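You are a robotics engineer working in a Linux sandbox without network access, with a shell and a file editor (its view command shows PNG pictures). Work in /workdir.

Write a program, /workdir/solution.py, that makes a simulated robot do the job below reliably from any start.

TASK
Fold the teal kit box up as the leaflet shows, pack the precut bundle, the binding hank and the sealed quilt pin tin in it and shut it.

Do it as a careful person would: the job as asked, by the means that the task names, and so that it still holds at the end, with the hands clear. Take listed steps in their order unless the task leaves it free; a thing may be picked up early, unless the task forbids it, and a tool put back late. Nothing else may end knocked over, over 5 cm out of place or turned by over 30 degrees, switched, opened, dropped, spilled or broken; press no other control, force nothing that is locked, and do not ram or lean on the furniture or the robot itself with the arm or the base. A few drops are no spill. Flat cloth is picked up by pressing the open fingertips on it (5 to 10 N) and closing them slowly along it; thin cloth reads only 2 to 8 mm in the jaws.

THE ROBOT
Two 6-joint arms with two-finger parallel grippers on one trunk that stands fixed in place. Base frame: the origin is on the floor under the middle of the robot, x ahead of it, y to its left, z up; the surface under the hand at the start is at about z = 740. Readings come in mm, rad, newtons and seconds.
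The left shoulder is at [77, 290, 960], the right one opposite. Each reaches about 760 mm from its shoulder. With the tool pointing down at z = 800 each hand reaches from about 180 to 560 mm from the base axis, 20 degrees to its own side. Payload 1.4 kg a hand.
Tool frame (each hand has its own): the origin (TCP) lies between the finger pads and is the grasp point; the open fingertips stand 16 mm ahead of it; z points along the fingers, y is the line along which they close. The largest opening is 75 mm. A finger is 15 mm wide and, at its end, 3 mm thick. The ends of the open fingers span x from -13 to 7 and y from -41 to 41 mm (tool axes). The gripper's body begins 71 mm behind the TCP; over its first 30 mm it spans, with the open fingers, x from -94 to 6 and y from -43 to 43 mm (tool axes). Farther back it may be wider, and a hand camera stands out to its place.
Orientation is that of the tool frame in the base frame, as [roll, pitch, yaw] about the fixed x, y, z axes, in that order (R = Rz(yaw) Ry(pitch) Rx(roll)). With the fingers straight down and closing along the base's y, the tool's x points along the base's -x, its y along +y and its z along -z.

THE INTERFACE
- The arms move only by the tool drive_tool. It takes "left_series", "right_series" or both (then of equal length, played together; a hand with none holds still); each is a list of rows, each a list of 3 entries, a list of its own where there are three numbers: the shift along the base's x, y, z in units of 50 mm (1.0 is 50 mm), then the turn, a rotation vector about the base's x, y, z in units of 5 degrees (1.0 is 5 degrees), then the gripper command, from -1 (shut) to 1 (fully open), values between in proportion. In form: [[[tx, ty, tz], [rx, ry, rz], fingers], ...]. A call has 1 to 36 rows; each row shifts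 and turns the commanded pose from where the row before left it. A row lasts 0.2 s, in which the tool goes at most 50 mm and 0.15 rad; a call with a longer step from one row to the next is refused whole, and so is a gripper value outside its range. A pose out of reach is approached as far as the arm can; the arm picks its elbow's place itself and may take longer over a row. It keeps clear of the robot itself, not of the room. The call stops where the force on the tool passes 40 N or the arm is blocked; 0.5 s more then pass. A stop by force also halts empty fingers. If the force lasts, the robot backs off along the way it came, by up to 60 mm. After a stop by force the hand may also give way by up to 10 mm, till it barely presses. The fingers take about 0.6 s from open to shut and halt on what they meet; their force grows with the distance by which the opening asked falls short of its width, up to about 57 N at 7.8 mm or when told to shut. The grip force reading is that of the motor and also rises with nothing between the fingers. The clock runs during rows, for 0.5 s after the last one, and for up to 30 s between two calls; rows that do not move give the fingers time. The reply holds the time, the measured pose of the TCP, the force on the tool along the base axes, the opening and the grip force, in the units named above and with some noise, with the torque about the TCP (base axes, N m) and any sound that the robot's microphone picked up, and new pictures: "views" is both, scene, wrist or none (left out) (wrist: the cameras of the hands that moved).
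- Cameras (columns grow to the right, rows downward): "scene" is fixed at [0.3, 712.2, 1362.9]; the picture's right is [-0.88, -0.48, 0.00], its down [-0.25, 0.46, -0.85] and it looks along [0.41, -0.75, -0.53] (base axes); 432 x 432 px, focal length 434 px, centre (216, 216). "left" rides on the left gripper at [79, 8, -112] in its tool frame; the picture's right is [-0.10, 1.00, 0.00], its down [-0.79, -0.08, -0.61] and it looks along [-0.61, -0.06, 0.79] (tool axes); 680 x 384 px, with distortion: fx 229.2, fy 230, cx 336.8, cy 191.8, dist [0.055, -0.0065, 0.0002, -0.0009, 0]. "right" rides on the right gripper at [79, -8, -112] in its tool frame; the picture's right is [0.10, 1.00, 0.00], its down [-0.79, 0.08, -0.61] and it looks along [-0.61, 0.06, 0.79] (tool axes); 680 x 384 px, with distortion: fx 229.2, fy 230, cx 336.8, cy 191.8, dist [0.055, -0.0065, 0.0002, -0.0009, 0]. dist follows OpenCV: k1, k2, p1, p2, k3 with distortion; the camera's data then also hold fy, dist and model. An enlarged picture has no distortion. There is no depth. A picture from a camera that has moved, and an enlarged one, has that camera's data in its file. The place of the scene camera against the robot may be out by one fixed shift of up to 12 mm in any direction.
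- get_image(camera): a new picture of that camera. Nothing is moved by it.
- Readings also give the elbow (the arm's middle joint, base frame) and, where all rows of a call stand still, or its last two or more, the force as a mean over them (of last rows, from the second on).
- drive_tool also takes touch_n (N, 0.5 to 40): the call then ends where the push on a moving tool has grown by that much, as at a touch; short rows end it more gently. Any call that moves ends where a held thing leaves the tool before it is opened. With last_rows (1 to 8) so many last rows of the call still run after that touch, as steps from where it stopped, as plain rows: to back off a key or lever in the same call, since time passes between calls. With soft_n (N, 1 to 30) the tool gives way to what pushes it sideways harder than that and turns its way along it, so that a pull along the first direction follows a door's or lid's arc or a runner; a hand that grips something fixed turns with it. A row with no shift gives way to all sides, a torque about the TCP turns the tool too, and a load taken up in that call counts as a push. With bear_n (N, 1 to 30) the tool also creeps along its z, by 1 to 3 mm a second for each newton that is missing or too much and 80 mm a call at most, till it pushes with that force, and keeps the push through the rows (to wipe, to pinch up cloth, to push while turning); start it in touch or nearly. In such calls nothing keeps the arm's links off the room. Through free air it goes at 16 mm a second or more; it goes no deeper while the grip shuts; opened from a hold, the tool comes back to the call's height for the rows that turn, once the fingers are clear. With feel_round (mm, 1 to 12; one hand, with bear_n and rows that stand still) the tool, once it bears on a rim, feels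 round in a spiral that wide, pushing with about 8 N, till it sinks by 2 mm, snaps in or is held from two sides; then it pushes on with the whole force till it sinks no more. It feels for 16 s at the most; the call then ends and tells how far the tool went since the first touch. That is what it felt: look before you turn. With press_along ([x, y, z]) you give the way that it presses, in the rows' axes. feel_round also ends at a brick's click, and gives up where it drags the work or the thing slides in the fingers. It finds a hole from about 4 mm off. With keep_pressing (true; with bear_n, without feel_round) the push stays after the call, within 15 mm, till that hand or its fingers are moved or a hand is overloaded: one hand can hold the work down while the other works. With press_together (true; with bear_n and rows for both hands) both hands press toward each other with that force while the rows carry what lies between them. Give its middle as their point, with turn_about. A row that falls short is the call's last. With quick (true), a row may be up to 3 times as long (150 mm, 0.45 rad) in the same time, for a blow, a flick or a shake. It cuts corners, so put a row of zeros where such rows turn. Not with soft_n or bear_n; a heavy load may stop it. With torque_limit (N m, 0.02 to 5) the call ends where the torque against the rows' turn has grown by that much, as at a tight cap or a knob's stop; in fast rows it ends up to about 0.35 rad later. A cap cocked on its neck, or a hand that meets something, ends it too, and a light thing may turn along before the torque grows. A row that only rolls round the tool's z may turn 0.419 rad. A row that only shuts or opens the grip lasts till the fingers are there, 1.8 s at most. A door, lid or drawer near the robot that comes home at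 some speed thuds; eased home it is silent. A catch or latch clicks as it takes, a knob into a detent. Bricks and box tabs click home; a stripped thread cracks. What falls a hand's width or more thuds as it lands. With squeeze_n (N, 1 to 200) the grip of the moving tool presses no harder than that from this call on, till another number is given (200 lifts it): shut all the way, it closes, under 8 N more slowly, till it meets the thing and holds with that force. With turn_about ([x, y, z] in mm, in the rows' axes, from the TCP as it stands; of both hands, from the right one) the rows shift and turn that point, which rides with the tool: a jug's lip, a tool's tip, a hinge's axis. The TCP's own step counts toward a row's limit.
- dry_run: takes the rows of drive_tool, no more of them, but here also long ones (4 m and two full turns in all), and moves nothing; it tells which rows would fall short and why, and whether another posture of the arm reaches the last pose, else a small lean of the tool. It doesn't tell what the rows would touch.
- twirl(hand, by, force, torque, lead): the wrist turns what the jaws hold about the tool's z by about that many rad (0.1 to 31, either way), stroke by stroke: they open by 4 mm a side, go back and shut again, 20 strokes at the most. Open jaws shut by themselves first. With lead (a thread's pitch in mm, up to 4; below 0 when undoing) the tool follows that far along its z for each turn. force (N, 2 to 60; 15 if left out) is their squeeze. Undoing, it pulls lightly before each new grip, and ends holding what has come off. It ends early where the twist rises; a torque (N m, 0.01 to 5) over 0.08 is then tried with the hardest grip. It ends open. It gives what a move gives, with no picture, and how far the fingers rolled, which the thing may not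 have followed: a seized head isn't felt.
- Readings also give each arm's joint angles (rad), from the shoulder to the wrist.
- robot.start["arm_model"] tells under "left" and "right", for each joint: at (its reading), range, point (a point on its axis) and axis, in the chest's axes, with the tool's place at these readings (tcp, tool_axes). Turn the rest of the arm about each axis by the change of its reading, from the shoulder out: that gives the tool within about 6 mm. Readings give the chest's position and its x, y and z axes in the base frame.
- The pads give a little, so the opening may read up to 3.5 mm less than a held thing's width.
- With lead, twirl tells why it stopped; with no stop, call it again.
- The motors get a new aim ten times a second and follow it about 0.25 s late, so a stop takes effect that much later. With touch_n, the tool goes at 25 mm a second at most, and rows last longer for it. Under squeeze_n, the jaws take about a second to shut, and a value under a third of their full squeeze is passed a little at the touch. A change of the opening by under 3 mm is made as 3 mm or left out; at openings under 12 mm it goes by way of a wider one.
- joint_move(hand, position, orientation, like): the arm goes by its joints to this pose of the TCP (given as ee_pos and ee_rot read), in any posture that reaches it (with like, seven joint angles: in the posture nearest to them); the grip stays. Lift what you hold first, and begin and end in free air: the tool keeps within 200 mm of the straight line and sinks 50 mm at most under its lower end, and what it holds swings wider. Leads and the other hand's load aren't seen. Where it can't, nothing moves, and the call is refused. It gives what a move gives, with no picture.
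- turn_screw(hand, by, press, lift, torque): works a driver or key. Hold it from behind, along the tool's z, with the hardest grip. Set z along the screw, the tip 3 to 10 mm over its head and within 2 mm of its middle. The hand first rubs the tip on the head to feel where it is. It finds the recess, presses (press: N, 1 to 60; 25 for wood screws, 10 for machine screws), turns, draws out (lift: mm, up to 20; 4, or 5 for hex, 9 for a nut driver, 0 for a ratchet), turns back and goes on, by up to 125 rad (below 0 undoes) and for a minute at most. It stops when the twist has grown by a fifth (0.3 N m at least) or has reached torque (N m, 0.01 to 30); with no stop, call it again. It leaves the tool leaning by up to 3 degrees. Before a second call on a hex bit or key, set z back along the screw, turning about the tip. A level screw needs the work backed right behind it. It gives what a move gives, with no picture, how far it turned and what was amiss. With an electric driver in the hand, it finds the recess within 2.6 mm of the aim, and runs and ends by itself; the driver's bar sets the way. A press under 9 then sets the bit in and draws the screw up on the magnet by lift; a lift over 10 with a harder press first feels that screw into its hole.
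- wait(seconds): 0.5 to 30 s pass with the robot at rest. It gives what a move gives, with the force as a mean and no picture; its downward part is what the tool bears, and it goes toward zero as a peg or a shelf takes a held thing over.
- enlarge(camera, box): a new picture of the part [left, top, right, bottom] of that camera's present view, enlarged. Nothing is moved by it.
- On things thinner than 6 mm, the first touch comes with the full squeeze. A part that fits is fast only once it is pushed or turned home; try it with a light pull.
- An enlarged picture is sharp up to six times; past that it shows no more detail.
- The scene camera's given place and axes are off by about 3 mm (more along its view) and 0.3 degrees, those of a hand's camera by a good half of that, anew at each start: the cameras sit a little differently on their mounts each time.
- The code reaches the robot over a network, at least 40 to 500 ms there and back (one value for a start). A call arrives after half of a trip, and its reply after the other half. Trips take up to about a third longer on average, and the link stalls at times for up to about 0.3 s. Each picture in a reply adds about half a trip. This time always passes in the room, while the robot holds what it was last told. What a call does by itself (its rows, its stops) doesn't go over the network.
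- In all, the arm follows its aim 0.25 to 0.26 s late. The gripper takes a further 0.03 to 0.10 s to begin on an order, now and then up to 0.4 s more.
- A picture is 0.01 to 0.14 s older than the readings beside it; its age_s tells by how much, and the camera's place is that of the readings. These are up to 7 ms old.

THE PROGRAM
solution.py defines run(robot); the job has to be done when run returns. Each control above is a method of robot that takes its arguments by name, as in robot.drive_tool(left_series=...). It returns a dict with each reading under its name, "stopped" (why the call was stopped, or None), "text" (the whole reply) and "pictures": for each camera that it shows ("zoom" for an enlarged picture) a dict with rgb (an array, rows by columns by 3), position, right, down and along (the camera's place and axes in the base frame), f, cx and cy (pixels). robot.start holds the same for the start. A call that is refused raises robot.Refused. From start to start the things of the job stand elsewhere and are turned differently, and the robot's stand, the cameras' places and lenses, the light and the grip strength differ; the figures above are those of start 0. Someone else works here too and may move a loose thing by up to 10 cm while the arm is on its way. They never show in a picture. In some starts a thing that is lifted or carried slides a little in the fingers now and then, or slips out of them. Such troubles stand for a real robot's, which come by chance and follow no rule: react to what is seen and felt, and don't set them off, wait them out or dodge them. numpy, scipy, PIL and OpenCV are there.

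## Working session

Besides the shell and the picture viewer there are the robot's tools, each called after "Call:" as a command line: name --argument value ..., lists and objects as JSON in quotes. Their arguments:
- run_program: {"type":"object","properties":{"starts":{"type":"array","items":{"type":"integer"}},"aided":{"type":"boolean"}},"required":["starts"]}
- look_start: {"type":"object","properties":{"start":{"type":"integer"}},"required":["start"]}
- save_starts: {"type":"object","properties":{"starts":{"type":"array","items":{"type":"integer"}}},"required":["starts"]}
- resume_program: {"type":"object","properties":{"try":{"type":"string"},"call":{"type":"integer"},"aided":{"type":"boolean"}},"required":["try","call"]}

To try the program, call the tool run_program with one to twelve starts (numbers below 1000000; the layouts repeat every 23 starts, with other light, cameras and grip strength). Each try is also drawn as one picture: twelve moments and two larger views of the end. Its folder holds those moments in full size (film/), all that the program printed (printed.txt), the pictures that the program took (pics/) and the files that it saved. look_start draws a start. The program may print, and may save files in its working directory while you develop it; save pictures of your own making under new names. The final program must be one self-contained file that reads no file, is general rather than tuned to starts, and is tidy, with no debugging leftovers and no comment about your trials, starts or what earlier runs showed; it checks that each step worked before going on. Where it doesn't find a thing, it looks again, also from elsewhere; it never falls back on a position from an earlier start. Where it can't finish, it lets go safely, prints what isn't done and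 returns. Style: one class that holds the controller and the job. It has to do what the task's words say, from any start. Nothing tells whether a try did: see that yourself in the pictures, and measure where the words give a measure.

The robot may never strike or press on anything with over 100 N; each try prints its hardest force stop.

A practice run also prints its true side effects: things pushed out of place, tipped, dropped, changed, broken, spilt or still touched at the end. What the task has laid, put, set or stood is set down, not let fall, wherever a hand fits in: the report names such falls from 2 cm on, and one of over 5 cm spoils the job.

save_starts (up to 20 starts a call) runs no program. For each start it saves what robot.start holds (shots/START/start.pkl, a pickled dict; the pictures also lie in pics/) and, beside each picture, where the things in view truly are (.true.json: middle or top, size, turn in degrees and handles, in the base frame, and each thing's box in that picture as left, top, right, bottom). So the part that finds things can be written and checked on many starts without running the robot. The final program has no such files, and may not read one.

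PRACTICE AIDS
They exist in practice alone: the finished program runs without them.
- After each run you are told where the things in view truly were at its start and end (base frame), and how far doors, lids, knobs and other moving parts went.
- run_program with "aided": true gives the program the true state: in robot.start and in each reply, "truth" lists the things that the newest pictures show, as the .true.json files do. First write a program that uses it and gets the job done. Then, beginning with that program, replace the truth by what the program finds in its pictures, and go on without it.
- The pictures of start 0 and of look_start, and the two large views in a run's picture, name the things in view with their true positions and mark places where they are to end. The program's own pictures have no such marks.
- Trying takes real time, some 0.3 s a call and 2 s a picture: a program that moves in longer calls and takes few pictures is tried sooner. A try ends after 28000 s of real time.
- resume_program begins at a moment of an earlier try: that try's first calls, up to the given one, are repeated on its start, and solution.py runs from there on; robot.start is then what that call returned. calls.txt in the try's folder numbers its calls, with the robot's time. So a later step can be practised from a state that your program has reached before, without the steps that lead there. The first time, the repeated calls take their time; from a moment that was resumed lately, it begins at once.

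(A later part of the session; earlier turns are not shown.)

```bash
cd /workdir && wc -l src/*.py && ls runs | tail -5
```

```text
  139 src/a_head.py
  362 src/b_arm.py
  281 src/c_see.py
  275 src/d_fold.py
  118 src/d_shut.py
   65 src/dev.py
    5 src/e1.py
   19 src/e2.py
  100 src/geo.py
  105 src/lib0.py
  145 src/lib1.py
   35 src/model0.py
   41 src/opt.py
 1690 total
060_start19
061_start19
062_start19
063_start19
064_start19
```

```bash
cd /workdir && cat src/a_head.py src/b_arm.py
```

```text
"""Folds the teal kit box, packs the bundle, the hank and the tin in it and shuts it.

Lengths are in mm and forces in N. The box frame lies on the table under the middle of the base panel,
with x along the width of the box (to the right, seen from its front) and y toward the lid.
"""
from collections import namedtuple
from contextlib import suppress

import cv2
import numpy as np
from scipy.ndimage import minimum_filter1d
from scipy.optimize import least_squares
from scipy.spatial.transform import Rotation

TABLE = 740.0
UP = np.array([0.0, 0.0, 1.0])
SIDE = {'left': 1, 'right': -1}
OTHER = {'left': 'right', 'right': 'left'}
TIP = np.array([0.0, 0.0, 16.0])
DOWN = np.diag([-1.0, 1.0, -1.0])
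LIMITS = np.array([[-2.583, 3.019], [-1.535, 2.059], [0.65, 3.054], [-1.535, 1.535], [0.035, 3.106], [-2.059, 2.059]])
JOINT_STIFFNESS = np.array([80, 80, 80, 10, 10, 10]) * 1000.0
JOINT_LAG = np.array([0.009, 0.023, 0.015, 0.010, 0.015, 0.013])
BACKLASH = np.array([0.003, 0.001, 0.0, 0.0, 0.002, 0.002])
BIAS_DOUBT = np.repeat([0.06, 12, 0.012, 1.5, 0.003], [6, 3, 1, 3, 3])  # joint zeros, shift, scale, camera place and turn
LEVER = np.array([450, 450, 350, 260, 200, 130])  # roughly how far a hand moves for a radian of each joint
MOST_WIND = 0.155  # rad between a joint and its command; with more the arm counts as blocked
CREASE_STIFFNESS = 0.025  # N mm per degree and per mm of crease

Aim = namedtuple('Aim', 'tip axes gap force')
Panel = namedtuple('Panel', 'parent hinge axis outline')
View = namedtuple('View', 'camera rgb teal hidden place axes focal centre')


class Setback(Exception):
    """A step did not go as planned."""


def vec(*values):
    return np.array(values, float)


def unit(v):
    return np.asarray(v, float) / np.linalg.norm(v)


def turn(axis, angle):
    """Rotation matrices about x (0), y (1) or z (2); the angle may be an array."""
    c, s = np.cos(angle), np.sin(angle)
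    i, j = (axis + 1) % 3, (axis + 2) % 3
    out = np.zeros(np.shape(angle) + (3, 3))
    out[..., axis, axis] = 1
    out[..., i, i] = out[..., j, j] = c
    out[..., j, i], out[..., i, j] = s, -s
    return out


def spin(rotation_vector):
    return Rotation.from_rotvec(rotation_vector).as_matrix()


def twist(axes, reference):
    """The rotation vector that takes reference to axes."""
    return Rotation.from_matrix(axes @ np.swapaxes(reference, -1, -2)).as_rotvec()


def wrap(degrees, period=360):
    return (degrees + period / 2) % period - period / 2


def leaning(heading, lean, roll=0):
    """Tool axes: the fingers point toward heading, lean degrees off plumb; at roll 0 the camera trails."""
    return turn(2, np.radians(heading)) @ turn(1, -np.radians(lean)) @ turn(2, np.radians(roll)) @ DOWN


def sided(side, point, axes):
    """A point and tool axes that are given for the left half of the box, mirrored for the right half."""
    s = SIDE[side]
    return vec(s, 1, 1) * point, np.diag([s, 1, 1]) @ axes @ np.diag([1, s, 1])


def die_cut():
    """The panels of the blank, each with its crease and its outline (anticlockwise) as it lies flat."""
    def both(half):
        return np.array(half + [(-x, y) for x, y in half[::-1]])

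    def flipped(outline, sx, sy=1):
        return (np.array(outline) * (sx, sy))[::sx * sy]

    ear = [(95, 61.8), (145.3, 61.8), (149.3, 66.2), (149.3, 99), (124.3, 112.7), (95, 114.7)]
    wing = [(87, 119.5), (97.5, 121.7), (107.5, 129), (120.5, 145), (135.7, 167.5), (135.7, 207), (87, 224)]
    outer = [(98.2, -59), (104, -60.3), (156.4, -60.3), (156.4, 60.3), (104, 60.3), (98.2, 59)]
    top = [(156.4, -56), (163.1, -56), (163.1, 56), (156.4, 56)]
    inner = [(163.1, -56), (219, -53.3), (219, 53.3), (163.1, 56)]
    panels = {
        'base': Panel(None, None, None, both([(98.2, -59), (98.2, 59)])),
        'front': Panel('base', (0, -59), (-1, 0),
                       both([(4, -107.3), (8.6, -110.6), (10.5, -116.5), (95.5, -116.5), (95.5, -59)])),
        'back': Panel('base', (0, 59), (1, 0), both([(95.3, 59), (95.3, 117.2)])),
        'lid': Panel('back', (0, 117.2), (1, 0), both([(87.3, 117.2), (87.3, 231.7)])),
        'tuck': Panel('lid', (0, 231.7), (1, 0),
                      both([(82.5, 231.7), (82.5, 261), (80.8, 269.4), (76, 276.6), (69, 281.3), (60.5, 283)]))}
    for side, sx in (('left', -1), ('right', 1)):
        for name, parent, x, outline, sy in (
                ('front ear', 'front', 95, ear, -1), ('back ear', 'back', 95, ear, 1), ('wing', 'lid', 87, wing, 1),
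                ('outer', 'base', 98.2, outer, 1), ('top', f'{side} outer', 156.4, top, 1),
                ('inner', f'{side} top', 163.1, inner, 1)):
            panels[f'{side} {name}'] = Panel(parent, (sx * x, 0), (0, -sx), flipped(outline, sx, sy))
    return panels


def rim_points(step=5):
    """Points along the outline of every panel: the panel's number, x, y and the outward normal."""
    rows = []
    for number, panel in enumerate(PANELS.values()):
        for a, b in zip(panel.outline, np.roll(panel.outline, -1, 0)):
            count, way = max(1, round(np.linalg.norm(b - a) / step)), unit(b - a)
            rows += [(number, *(a + (b - a) * (i + 0.5) / count), way[1], -way[0]) for i in range(count)]
    return np.array(rows)


def project(view, points):
    """Pixels and depths of points."""
    local = (points - view.place) @ view.axes
    return view.centre + view.focal * local[..., :2] / np.maximum(local[..., 2:], 1), local[..., 2]


def sample(image, pixels, outside=0):
    pixels = np.clip(pixels, -9, 9000).astype(np.float32).reshape(len(pixels), -1, 2)
    return cv2.remap(image, pixels, None, cv2.INTER_LINEAR, borderValue=outside).squeeze()


def nudged(view, change):
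    """A view whose camera is shifted and then turned about its own place."""
    return view._replace(place=view.place + change[:3], axes=spin(change[3:]) @ view.axes)


PANELS = die_cut()
RIM = rim_points()


class KitBoxPacker:
    def __init__(self, robot):
        self.robot = robot
        self.reading = robot.start
        self.lead = {hand: np.zeros(6) for hand in SIDE}
        self.command = {hand: self.joints(hand) for hand in SIDE}
        self.target = {hand: self.joints(hand) for hand in SIDE}
        self.gap = {hand: self.reading[hand + '_gripper_width'] for hand in SIDE}
        self.force = {hand: np.zeros(3) for hand in SIDE}
        self.lag = {hand: np.array([-JOINT_LAG, JOINT_LAG]) for hand in SIDE}
        self.bias = {hand: np.zeros(len(BIAS_DOUBT)) for hand in SIDE}
        self.mounts = {hand: self.mount(hand) for hand in SIDE}
        self.box = None
        self.fold = {name: 0.0 for name in PANELS if name != 'base'}
        self.random = np.random.default_rng(0)

    # ---------------------------------------------------------------- kinematics

    @staticmethod
    def chain(hand, q):
        """Joint places, joint axes, TCP and tool axes of the nominal arm; q may be a stack."""
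        s = SIDE[hand]
        q = np.moveaxis(np.asarray(q), -1, 0)
        frame = turn(2, -s * q[0])
        place = vec(60, 300 * s, 960) + 0 * frame[..., 0]
        places, axes = [place], [-s * frame[..., 2]]
        for link, axis, sign, angle in (((20, 0, 0), 1, 1, q[1] - np.pi / 2), ((264, 0, 0), 1, 1, q[2] - np.pi / 2),
                                        ((60, 0, -245), 1, 1, q[3]), ((0, 0, -74), 0, s, q[4] - np.pi / 2),
                                        ((0, 0, 0), 2, s, q[5])):
            place = place + frame @ link
            places.append(place)
            axes.append(sign * frame[..., axis])
            frame = frame @ turn(axis, sign * angle)
        return np.stack(places, -2), np.stack(axes, -2), place + frame @ (-44.1, 0, -166.3), frame @ DOWN

    def forward(self, hand, q, bias=None):
        """Where the fingertips truly are at these joint readings, and the tool axes."""
        bias = self.bias[hand] if bias is None else bias
        _, _, tcp, axes = self.chain(hand, q + bias[:6])
        return tcp + bias[6:9] + bias[9] * (tcp - (400, 0, 800)) + axes @ TIP, axes

    def inverse(self, hand, tip, axes):
        """The joint readings for a fingertip pose, or None where the arm does not reach it."""
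        s, bias = SIDE[hand], self.bias[hand]
        tcp = tip - axes @ TIP - bias[6:9]
        wrist = tcp - bias[9] * (tcp - (400, 0, 800)) - axes @ (44.1, 0, 166.3) - (60, 300 * s, 960)
        heading = np.arctan2(wrist[1], wrist[0])
        m = turn(2, -heading) @ axes @ DOWN
        pitch = np.arctan2(m[0, 2], m[2, 2])
        out, up = np.hypot(*wrist[:2]) - 20 + 74 * np.sin(pitch), wrist[2] + 74 * np.cos(pitch)
        upper, fore = 264, np.hypot(60, 245)
        bend = (out ** 2 + up ** 2 - upper ** 2 - fore ** 2) / (2 * upper * fore)
        if abs(bend) > 0.995:
            return None
        bend = np.arccos(bend)
        shoulder = np.pi / 2 - np.arctan2(up, out) - np.arctan2(fore * np.sin(bend), upper + fore * np.cos(bend))
        elbow = np.pi / 2 + bend - np.arctan2(245, 60)
        q = vec(-s * heading, shoulder, elbow, pitch - shoulder - elbow + np.pi,
                np.pi / 2 - s * np.arcsin(np.clip(m[1, 2], -1, 1)), s * np.arctan2(m[1, 0], m[1, 1])) - bias[:6]
        return q if self.joint_room(q) > 0.03 else None

    @staticmethod
    def joint_room(q):
        return -1 if q is None else min((q - LIMITS[:, 0]).min(), (LIMITS[:, 1] - q).min())

    def reach(self, hand, aim):
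        q = self.inverse(hand, aim.tip, aim.axes)
        if q is None:
            raise Setback(f'the {hand} hand does not reach {aim.tip.round()}')
        return q

    def jacobian(self, hand, q):
        places, axes, tcp, tool = self.chain(hand, q + self.bias[hand][:6])
        return np.cross(axes, tcp + tool @ TIP - places)

    def compliance(self, hand):
        """How far the fingertips give way, in mm per N."""
        jacobian = self.jacobian(hand, self.target[hand])
        return jacobian.T @ (jacobian / JOINT_STIFFNESS[:, None])

    def joints(self, hand):
        return np.delete(np.array(self.reading[hand + '_joint angles'], float), 2) - BACKLASH * np.sign(self.lead[hand])

    def tip(self, hand):
        return self.forward(hand, self.joints(hand))[0]

    def aimed(self, hand, shift=0.0, **changes):
        """The present aim of a hand, shifted or otherwise changed."""
        tip, axes = self.forward(hand, self.target[hand])
        return Aim(tip + shift, axes, self.gap[hand], self.force[hand])._replace(**changes)

    # ---------------------------------------------------------------- motion

    def call(self, tool, **arguments):
        reply = getattr(self.robot, tool)(**arguments)
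        if 'left_joint angles' in reply:
            self.reading = reply
        return reply

    def motor_aims(self, hand, path, free):
        """Joint commands for a path of (joints, gap, force), leading by the joints' friction and by the force."""
        def loaded(q, force):
            wind = self.jacobian(hand, q) @ force / JOINT_STIFFNESS
            return q + wind / max(1, (np.abs(wind) / (MOST_WIND - JOINT_LAG)).max())

        start = self.joints(hand) if free else loaded(self.target[hand], self.force[hand])
        wanted = np.array([start] + [loaded(q, force) for q, _, force in path])
        commands, heading = wanted[1:].copy(), np.zeros(6, int)
        if free:
            self.lead[hand] = np.clip(self.command[hand] - start, *self.lag[hand])
        for j in range(6):
            way = np.sign(np.diff(wanted[:, j]))
            cuts = [0] + [i for i in range(1, len(way)) if way[i] != way[i - 1]] + [len(way)]
            for a, b in zip(cuts, cuts[1:]):
                run = wanted[b, j] - wanted[a, j]
                if abs(run) > (0.0015 if j < 3 else 0.003):
                    heading[j] = np.sign(run)
                    self.lead[hand][j] = self.lag[hand][int(run > 0), j]
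                commands[a:b, j] += self.lead[hand][j]
        return np.clip(commands, LIMITS[:, 0] + 0.005, LIMITS[:, 1] - 0.005), heading

    def play(self, paths, free=False, **options):
        """Drives paths of (joints, gap, force) of equal length; free moves also teach the joints' friction."""
        plans = {hand: self.motor_aims(hand, path, free) for hand, path in paths.items()}
        rows, states = {hand: [] for hand in paths}, {hand: [] for hand in paths}
        now = {hand: self.command[hand] for hand in paths}
        for i in range(len(next(iter(paths.values())))):
            ends = {hand: self.chain(hand, np.array([now[hand], plans[hand][0][i]]))[2:] for hand in paths}
            parts = 1 + int(max(max(np.linalg.norm(p[1] - p[0]) / 45, np.linalg.norm(twist(r[1], r[0])) / 0.135)
                                for p, r in ends.values()))
            for hand, path in paths.items():
                steps = np.linspace(now[hand], plans[hand][0][i], parts + 1)
                _, _, tcp, axes = self.chain(hand, steps)
                for k in range(parts):
                    rows[hand].append([((tcp[k + 1] - tcp[k]) / 50).tolist(),
                                       (np.degrees(twist(axes[k + 1], axes[k])) / 5).tolist(),
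                                       float(np.clip(path[i][1] / 37.5 - 1, -1, 1))])
                    states[hand].append((steps[k + 1], *path[i]))
                now[hand] = steps[-1]
        count = len(next(iter(rows.values())))
        for a in range(0, count, 36):
            reply = self.call('drive_tool', **{f'{hand}_series': rows[hand][a:a + 36] for hand in rows}, **options)
            for hand in rows:
                self.command[hand], self.target[hand], self.gap[hand], self.force[hand] = states[hand][:a + 36][-1]
            if reply['stopped'] or 'out of reach' in reply['text']:
                self.resume_after_stop(rows, bool(reply['stopped']))
                raise Setback(f'a move was cut short ({reply["stopped"] or "out of reach"})')
        if free:
            for hand, (_, heading) in plans.items():
                trail = self.command[hand] - self.joints(hand)
                for j in np.flatnonzero(heading):
                    lag = self.lag[hand][(heading[j] + 1) // 2]
                    lag[j] += 0.5 * np.clip(trail[j] - lag[j], -0.012, 0.012)

    def resume_after_stop(self, moved, both):
        """A stop resets the commands of both hands, so a hand that was only pressing has to press anew."""
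        pressing = {hand: self.aimed(hand) for hand in SIDE if both and hand not in moved and self.force[hand].any()}
        for hand in SIDE if both else moved:
            self.force[hand], self.lead[hand] = np.zeros(3), np.zeros(6)
            self.command[hand], self.target[hand] = self.joints(hand), self.joints(hand)
        if pressing:
            self.move(**pressing)

    def move(self, speed=80, free=False, **ways):
        """Straight moves through the aims given for either hand or both; other arguments go to drive_tool."""
        options = {key: ways.pop(key) for key in list(ways) if key not in SIDE}
        ways = {hand: [self.aimed(hand)] + (way if isinstance(way, list) else [way]) for hand, way in ways.items()}
        paths = {hand: [] for hand in ways}
        for k in range(len(next(iter(ways.values()))) - 1):
            legs = {hand: (way[k], way[k + 1], twist(way[k + 1].axes, way[k].axes)) for hand, way in ways.items()}
            count = 1 + int(max(max(np.linalg.norm(b.tip - a.tip) / (0.2 * speed), np.linalg.norm(swing) / 0.1,
                                    np.linalg.norm(b.force - a.force) / 4, abs(b.gap - a.gap) / 8) for a, b, swing in legs.values()))
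            for hand, (a, b, swing) in legs.items():
                for t in np.arange(1, count + 1) / count:
                    q = self.reach(hand, a._replace(tip=a.tip + t * (b.tip - a.tip), axes=spin(t * swing) @ a.axes))
                    paths[hand].append((q, a.gap + t * (b.gap - a.gap), a.force + t * (b.force - a.force)))
        self.play(paths, free, **options)

    def grip(self, hand, gap, squeeze=20):
        """Opens or shuts the fingers on the spot and gives the opening that they come to."""
        row = [[0, 0, 0], [0, 0, 0], gap / 37.5 - 1]
        self.gap[hand] = gap
        return self.call('drive_tool', **{f'{hand}_series': [row, row]}, squeeze_n=squeeze)[hand + '_gripper_width']

    def settle(self, hand, within=1.2):
        """Takes out what is left of the lag of a hand that is in free air."""
        for _ in range(2):
            if np.linalg.norm(self.tip(hand) - self.aimed(hand).tip) > within:
                self.move(free=True, **{hand: self.aimed(hand)})

    def push_along(self, hand, stations, most=6.0, speed=60, within=2.5):
        """Follows aims that each carry an expected force, and adds to it where the hand falls behind."""
        extra, offset = 0.0, np.zeros(3)
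        for aim in stations + stations[-1:] * 3:
            way = unit(aim.force)
            self.move(speed, **{hand: aim._replace(tip=aim.tip + offset, force=aim.force + extra * way)})
            error, give = aim.tip - self.tip(hand), self.compliance(hand) @ way
            self.trace(hand, aim, extra, offset)
            if aim is stations[-1] and abs(error @ way) < within:
                break
            more = error @ way / (way @ give)
            extra = np.clip(extra + 0.8 * more, -0.9 * np.linalg.norm(aim.force), most)
            offset = np.clip(offset + 0.6 * (error - more * give), -10, 10)

    # ---------------------------------------------------------------- the box and the room

    def box_frame(self, box=None):
        x, y, yaw = self.box if box is None else box
        return vec(x, y, TABLE), turn(2, np.radians(yaw))

    def panel_frames(self, folds=None):
        """For each panel the rotation and shift that take its flat outline to its place in the box frame."""
        angles, frames = self.fold | (folds or {}), {'base': (np.eye(3), np.zeros(3))}
        for name, panel in list(PANELS.items())[1:]:
            about = int(panel.axis[0] == 0)
            swing, hinge = turn(about, panel.axis[about] * np.radians(angles[name])), vec(*panel.hinge, 1.5)
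            axes, shift = frames[panel.parent]
            frames[name] = axes @ swing, axes @ (hinge - swing @ hinge) + shift
        return frames

    def on_panel(self, name, point, folds=None):
        """A point of the flat blank, and the inner face's normal there, in the box frame."""
        axes, shift = self.panel_frames(folds)[name]
        return axes @ point + shift, axes[:, 2]

    def aim(self, point, axes, gap=0.0, force=(0, 0, 0)):
        """An aim given in the box frame."""
        origin, frame = self.box_frame()
        return Aim(origin + frame @ point, frame @ axes, gap, frame @ np.array(force, float))

    def in_box(self, point):
        origin, frame = self.box_frame()
        return (point - origin) @ frame

    def spheres(self, hand, q, gap):
        """Spheres that cover a hand and its arm, for a stack of joint readings: centres and radii."""
        cover = [(x, y, -91, 22) for x in (-82, -48, -15) for y in (-25, 0, 25)]
        cover += [(-44, 0, -125, 32), (-44, 0, -160, 32), (-44, 0, -195, 34), (79, 0, -128, 23)]
        cover += [(x, 0, -135, 14) for x in (0, 25, 50)]
        for x, z, radius in ((0, -4, 5), (-4, -15, 9), (-2, -30, 8), (-20, -28, 8), (-2, -46, 10), (-22, -46, 12),
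                             (-42, -46, 8), (-3, -63, 12), (-30, -64, 12), (-58, -62, 10), (-78, -66, 8), (-96, -70, 8)):
            cover += [(x, s * (gap / 2 + radius / 2), z, radius) for s in (1, -1)]
        cover = np.array(cover, float)
        tip, axes = self.forward(hand, q)
        places, joint_axes = self.chain(hand, q + self.bias[hand][:6])[:2]
        motor = places[:, 4] + 68 * SIDE[hand] * joint_axes[:, 4]
        forearm = places[:, 3] - places[:, 2]
        elbow = places[:, 2] + 0.05 * forearm - 0.2 * np.cross(joint_axes[:, 2], forearm)
        along = np.linspace(0, 1, 7)[:, None]
        links = [a[:, None] * (1 - part) + b[:, None] * part for a, b, part in (
            (places[:, 1], places[:, 2], along), (elbow, places[:, 3], along),
            (places[:, 3], places[:, 4], along[::3]), (places[:, 3], motor, along[2::2]))]
        return (np.concatenate([tip[:, None] + cover[:, :3] @ np.swapaxes(axes, 1, 2)] + links, 1),
                np.r_[cover[:, 3], np.repeat([44, 38, 35, 40], [7, 7, 3, 3])])

    def clearances(self, hand, q, gap):
        """For a stack of joint readings, each sphere's room to the box, to the furniture and to the other arm."""
        centres, radii = self.spheres(hand, q, gap)
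        x, y, z = np.moveaxis(centres, -1, 0)
        stand = np.maximum(690 - x, z - 1100)
        pole = np.hypot(x, y) - 90
        platform = np.maximum(x - 170, z - 900)
        furniture = np.minimum.reduce([z - TABLE - 18, stand, pole, np.where(radii == 44, 99, platform)])
        card = np.full(x.shape, 200.0)
        if self.box is not None:
            local = self.in_box(centres)
            for name, (axes, shift) in self.panel_frames().items():
                outline = PANELS[name].outline
                flat = (local - shift) @ axes
                beyond = np.maximum(np.maximum(vec(*outline.min(0), 0) - flat, flat - vec(*outline.max(0), 3)), 0)
                card = np.minimum(card, np.linalg.norm(beyond, axis=-1))
        other, sizes = self.spheres(OTHER[hand], self.target[OTHER[hand]][None], self.gap[OTHER[hand]])
        squares = (centres ** 2).sum(-1)[..., None] + (other[0] ** 2).sum(-1) - 2 * centres @ other[0].T
        arm = (np.sqrt(np.maximum(squares, 0)) - sizes).min(-1) - 22
        return np.stack([card, furniture, arm], 1) - radii

    def way_out(self, hand, q, gap):
        """Small steps that lead from a posture into free air."""
        steps = [q]
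        while len(steps) < 30 and (self.clearances(hand, steps[-1][None], gap).min(2) < (34, 24, 24)).any():
            tries = steps[-1:]
            for size in (1, 0.3):
                tries = tries[0] - steps[-1] + size * 5 * self.random.normal(size=(70, 6)) / LEVER
                tries = steps[-1] + tries * 12 / np.linalg.norm(tries * LEVER, axis=1)[:, None]
                tries = np.clip(tries, LIMITS[:, 0] + 0.04, LIMITS[:, 1] - 0.04)
                tries = tries[np.argsort(np.exp(-self.clearances(hand, tries, gap) / 7).sum((1, 2)))]
            steps.append(tries[0])
        return steps

    def route(self, hand, goal, gap):
        """A short joint path to the goal that keeps clear of everything."""
        def sampled(corners, step):
            return np.concatenate([np.linspace(a, b, 2 + int(np.linalg.norm((b - a) * LEVER) / step))[1:]
                                   for a, b in zip(corners, corners[1:])])

        def is_clear(*corners):
            ends = [(q, self.clearances(hand, q[None], gap).min(2) - 1) for q in (corners[0], corners[-1])]
            for step in (70, 14):
                q = sampled(corners, step)
                needs = [room + 0.15 * np.linalg.norm((q - end) * LEVER, axis=1)[:, None] for end, room in ends]
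                if (self.clearances(hand, q, gap).min(2) < np.minimum(np.minimum(*needs), (24, 14, 14))).any():
                    return False
            return True

        def paced(*corners):
            q = sampled(corners, 6)
            room = minimum_filter1d(self.clearances(hand, q, gap)[:, 0].min(1), 15)
            rows = np.cumsum(np.linalg.norm(np.diff(q, axis=0, prepend=[corners[0]]) * LEVER, axis=1) / np.clip(0.6 * room, 11, 42))
            return q[np.searchsorted(rows, np.linspace(0, rows[-1], 2 + int(rows[-1]))[1:])]

        if is_clear(self.target[hand], goal):
            return paced(self.target[hand], goal)
        out, back = self.way_out(hand, self.target[hand], gap), self.way_out(hand, goal, gap)[::-1]
        places = self.random.uniform((240, -50, 830), (520, 400, 1040), (200, 3)) * (1, SIDE[hand], 1)
        stops = [self.inverse(hand, place, self.natural(hand, place, *self.random.uniform((0, -90), (55, 90)))) for place in places]
        stops = [q for q in stops if q is not None]
        detours = [[]] + [[q] for q in stops] + [[a, b] for a in stops[:25] for b in stops[25:50]]
        detours.sort(key=lambda via: np.linalg.norm(np.diff([out[-1], *via, back[0]], axis=0) * LEVER, axis=1).sum())
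        for via in detours:
            if is_clear(out[-1], *via, back[0]):
                return paced(*out, *via, *back)
        raise Setback(f'no clear way for the {hand} hand')

    def travel(self, hand, aim):
        """Goes to an aim in free air round whatever is in the way."""
        path = self.route(hand, self.reach(hand, aim), max(aim.gap, self.gap[hand]))
        self.play({hand: [(q, aim.gap, np.zeros(3)) for q in [*path, path[-1], path[-1]]]}, free=True)
        # In free air the joints are close behind the robot's own command, whatever earlier stops have done to it.
        def astray():
            return (np.abs(self.command[hand] - self.joints(hand)) > JOINT_LAG + 0.018).any()

        if astray() and self.call('wait', seconds=0.7) and astray():
            self.log('resync', hand, (self.command[hand] - self.joints(hand)) * 1000)
            self.command[hand] = self.joints(hand) + self.lead[hand]
            self.move(free=True, **{hand: [self.aimed(hand)] * 2})

    @staticmethod
    def natural(hand, point, lean, roll=0):
        """Tool axes that point away from the hand's own shoulder."""
        return leaning(np.degrees(np.arctan2(point[1] - 300 * SIDE[hand], point[0] - 60)), lean, roll)

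    def park(self, hand):
        """Takes a hand to its own side, from where its camera overlooks the table."""
        self.travel(hand, Aim(vec(330, 300 * SIDE[hand], 920), leaning(-50 * SIDE[hand], 0), 0.0, np.zeros(3)))

    def approach(self, hand, aim, way=25.0):
        """Comes to an aim in free air along the fingers."""
        aim = aim._replace(force=np.zeros(3))
        self.travel(hand, aim._replace(tip=aim.tip - way * aim.axes[:, 2]))
        self.move(50, free=True, **{hand: aim})
        self.settle(hand)

    def back_out(self, hand, way=35.0):
        self.withdraw(hand, -way * self.aimed(hand).axes[:, 2] @ self.box_frame()[1])

    def withdraw(self, hand, shift, **changes):
        """Lets the force go and moves off by a shift in the box frame."""
        here = self.tip(hand) - self.aimed(hand).tip
        slack = dict(force=np.zeros(3), **changes)
        self.move(**{hand: [self.aimed(hand, here, **slack), self.aimed(hand, here + self.box_frame()[1] @ shift, **slack)]})
```

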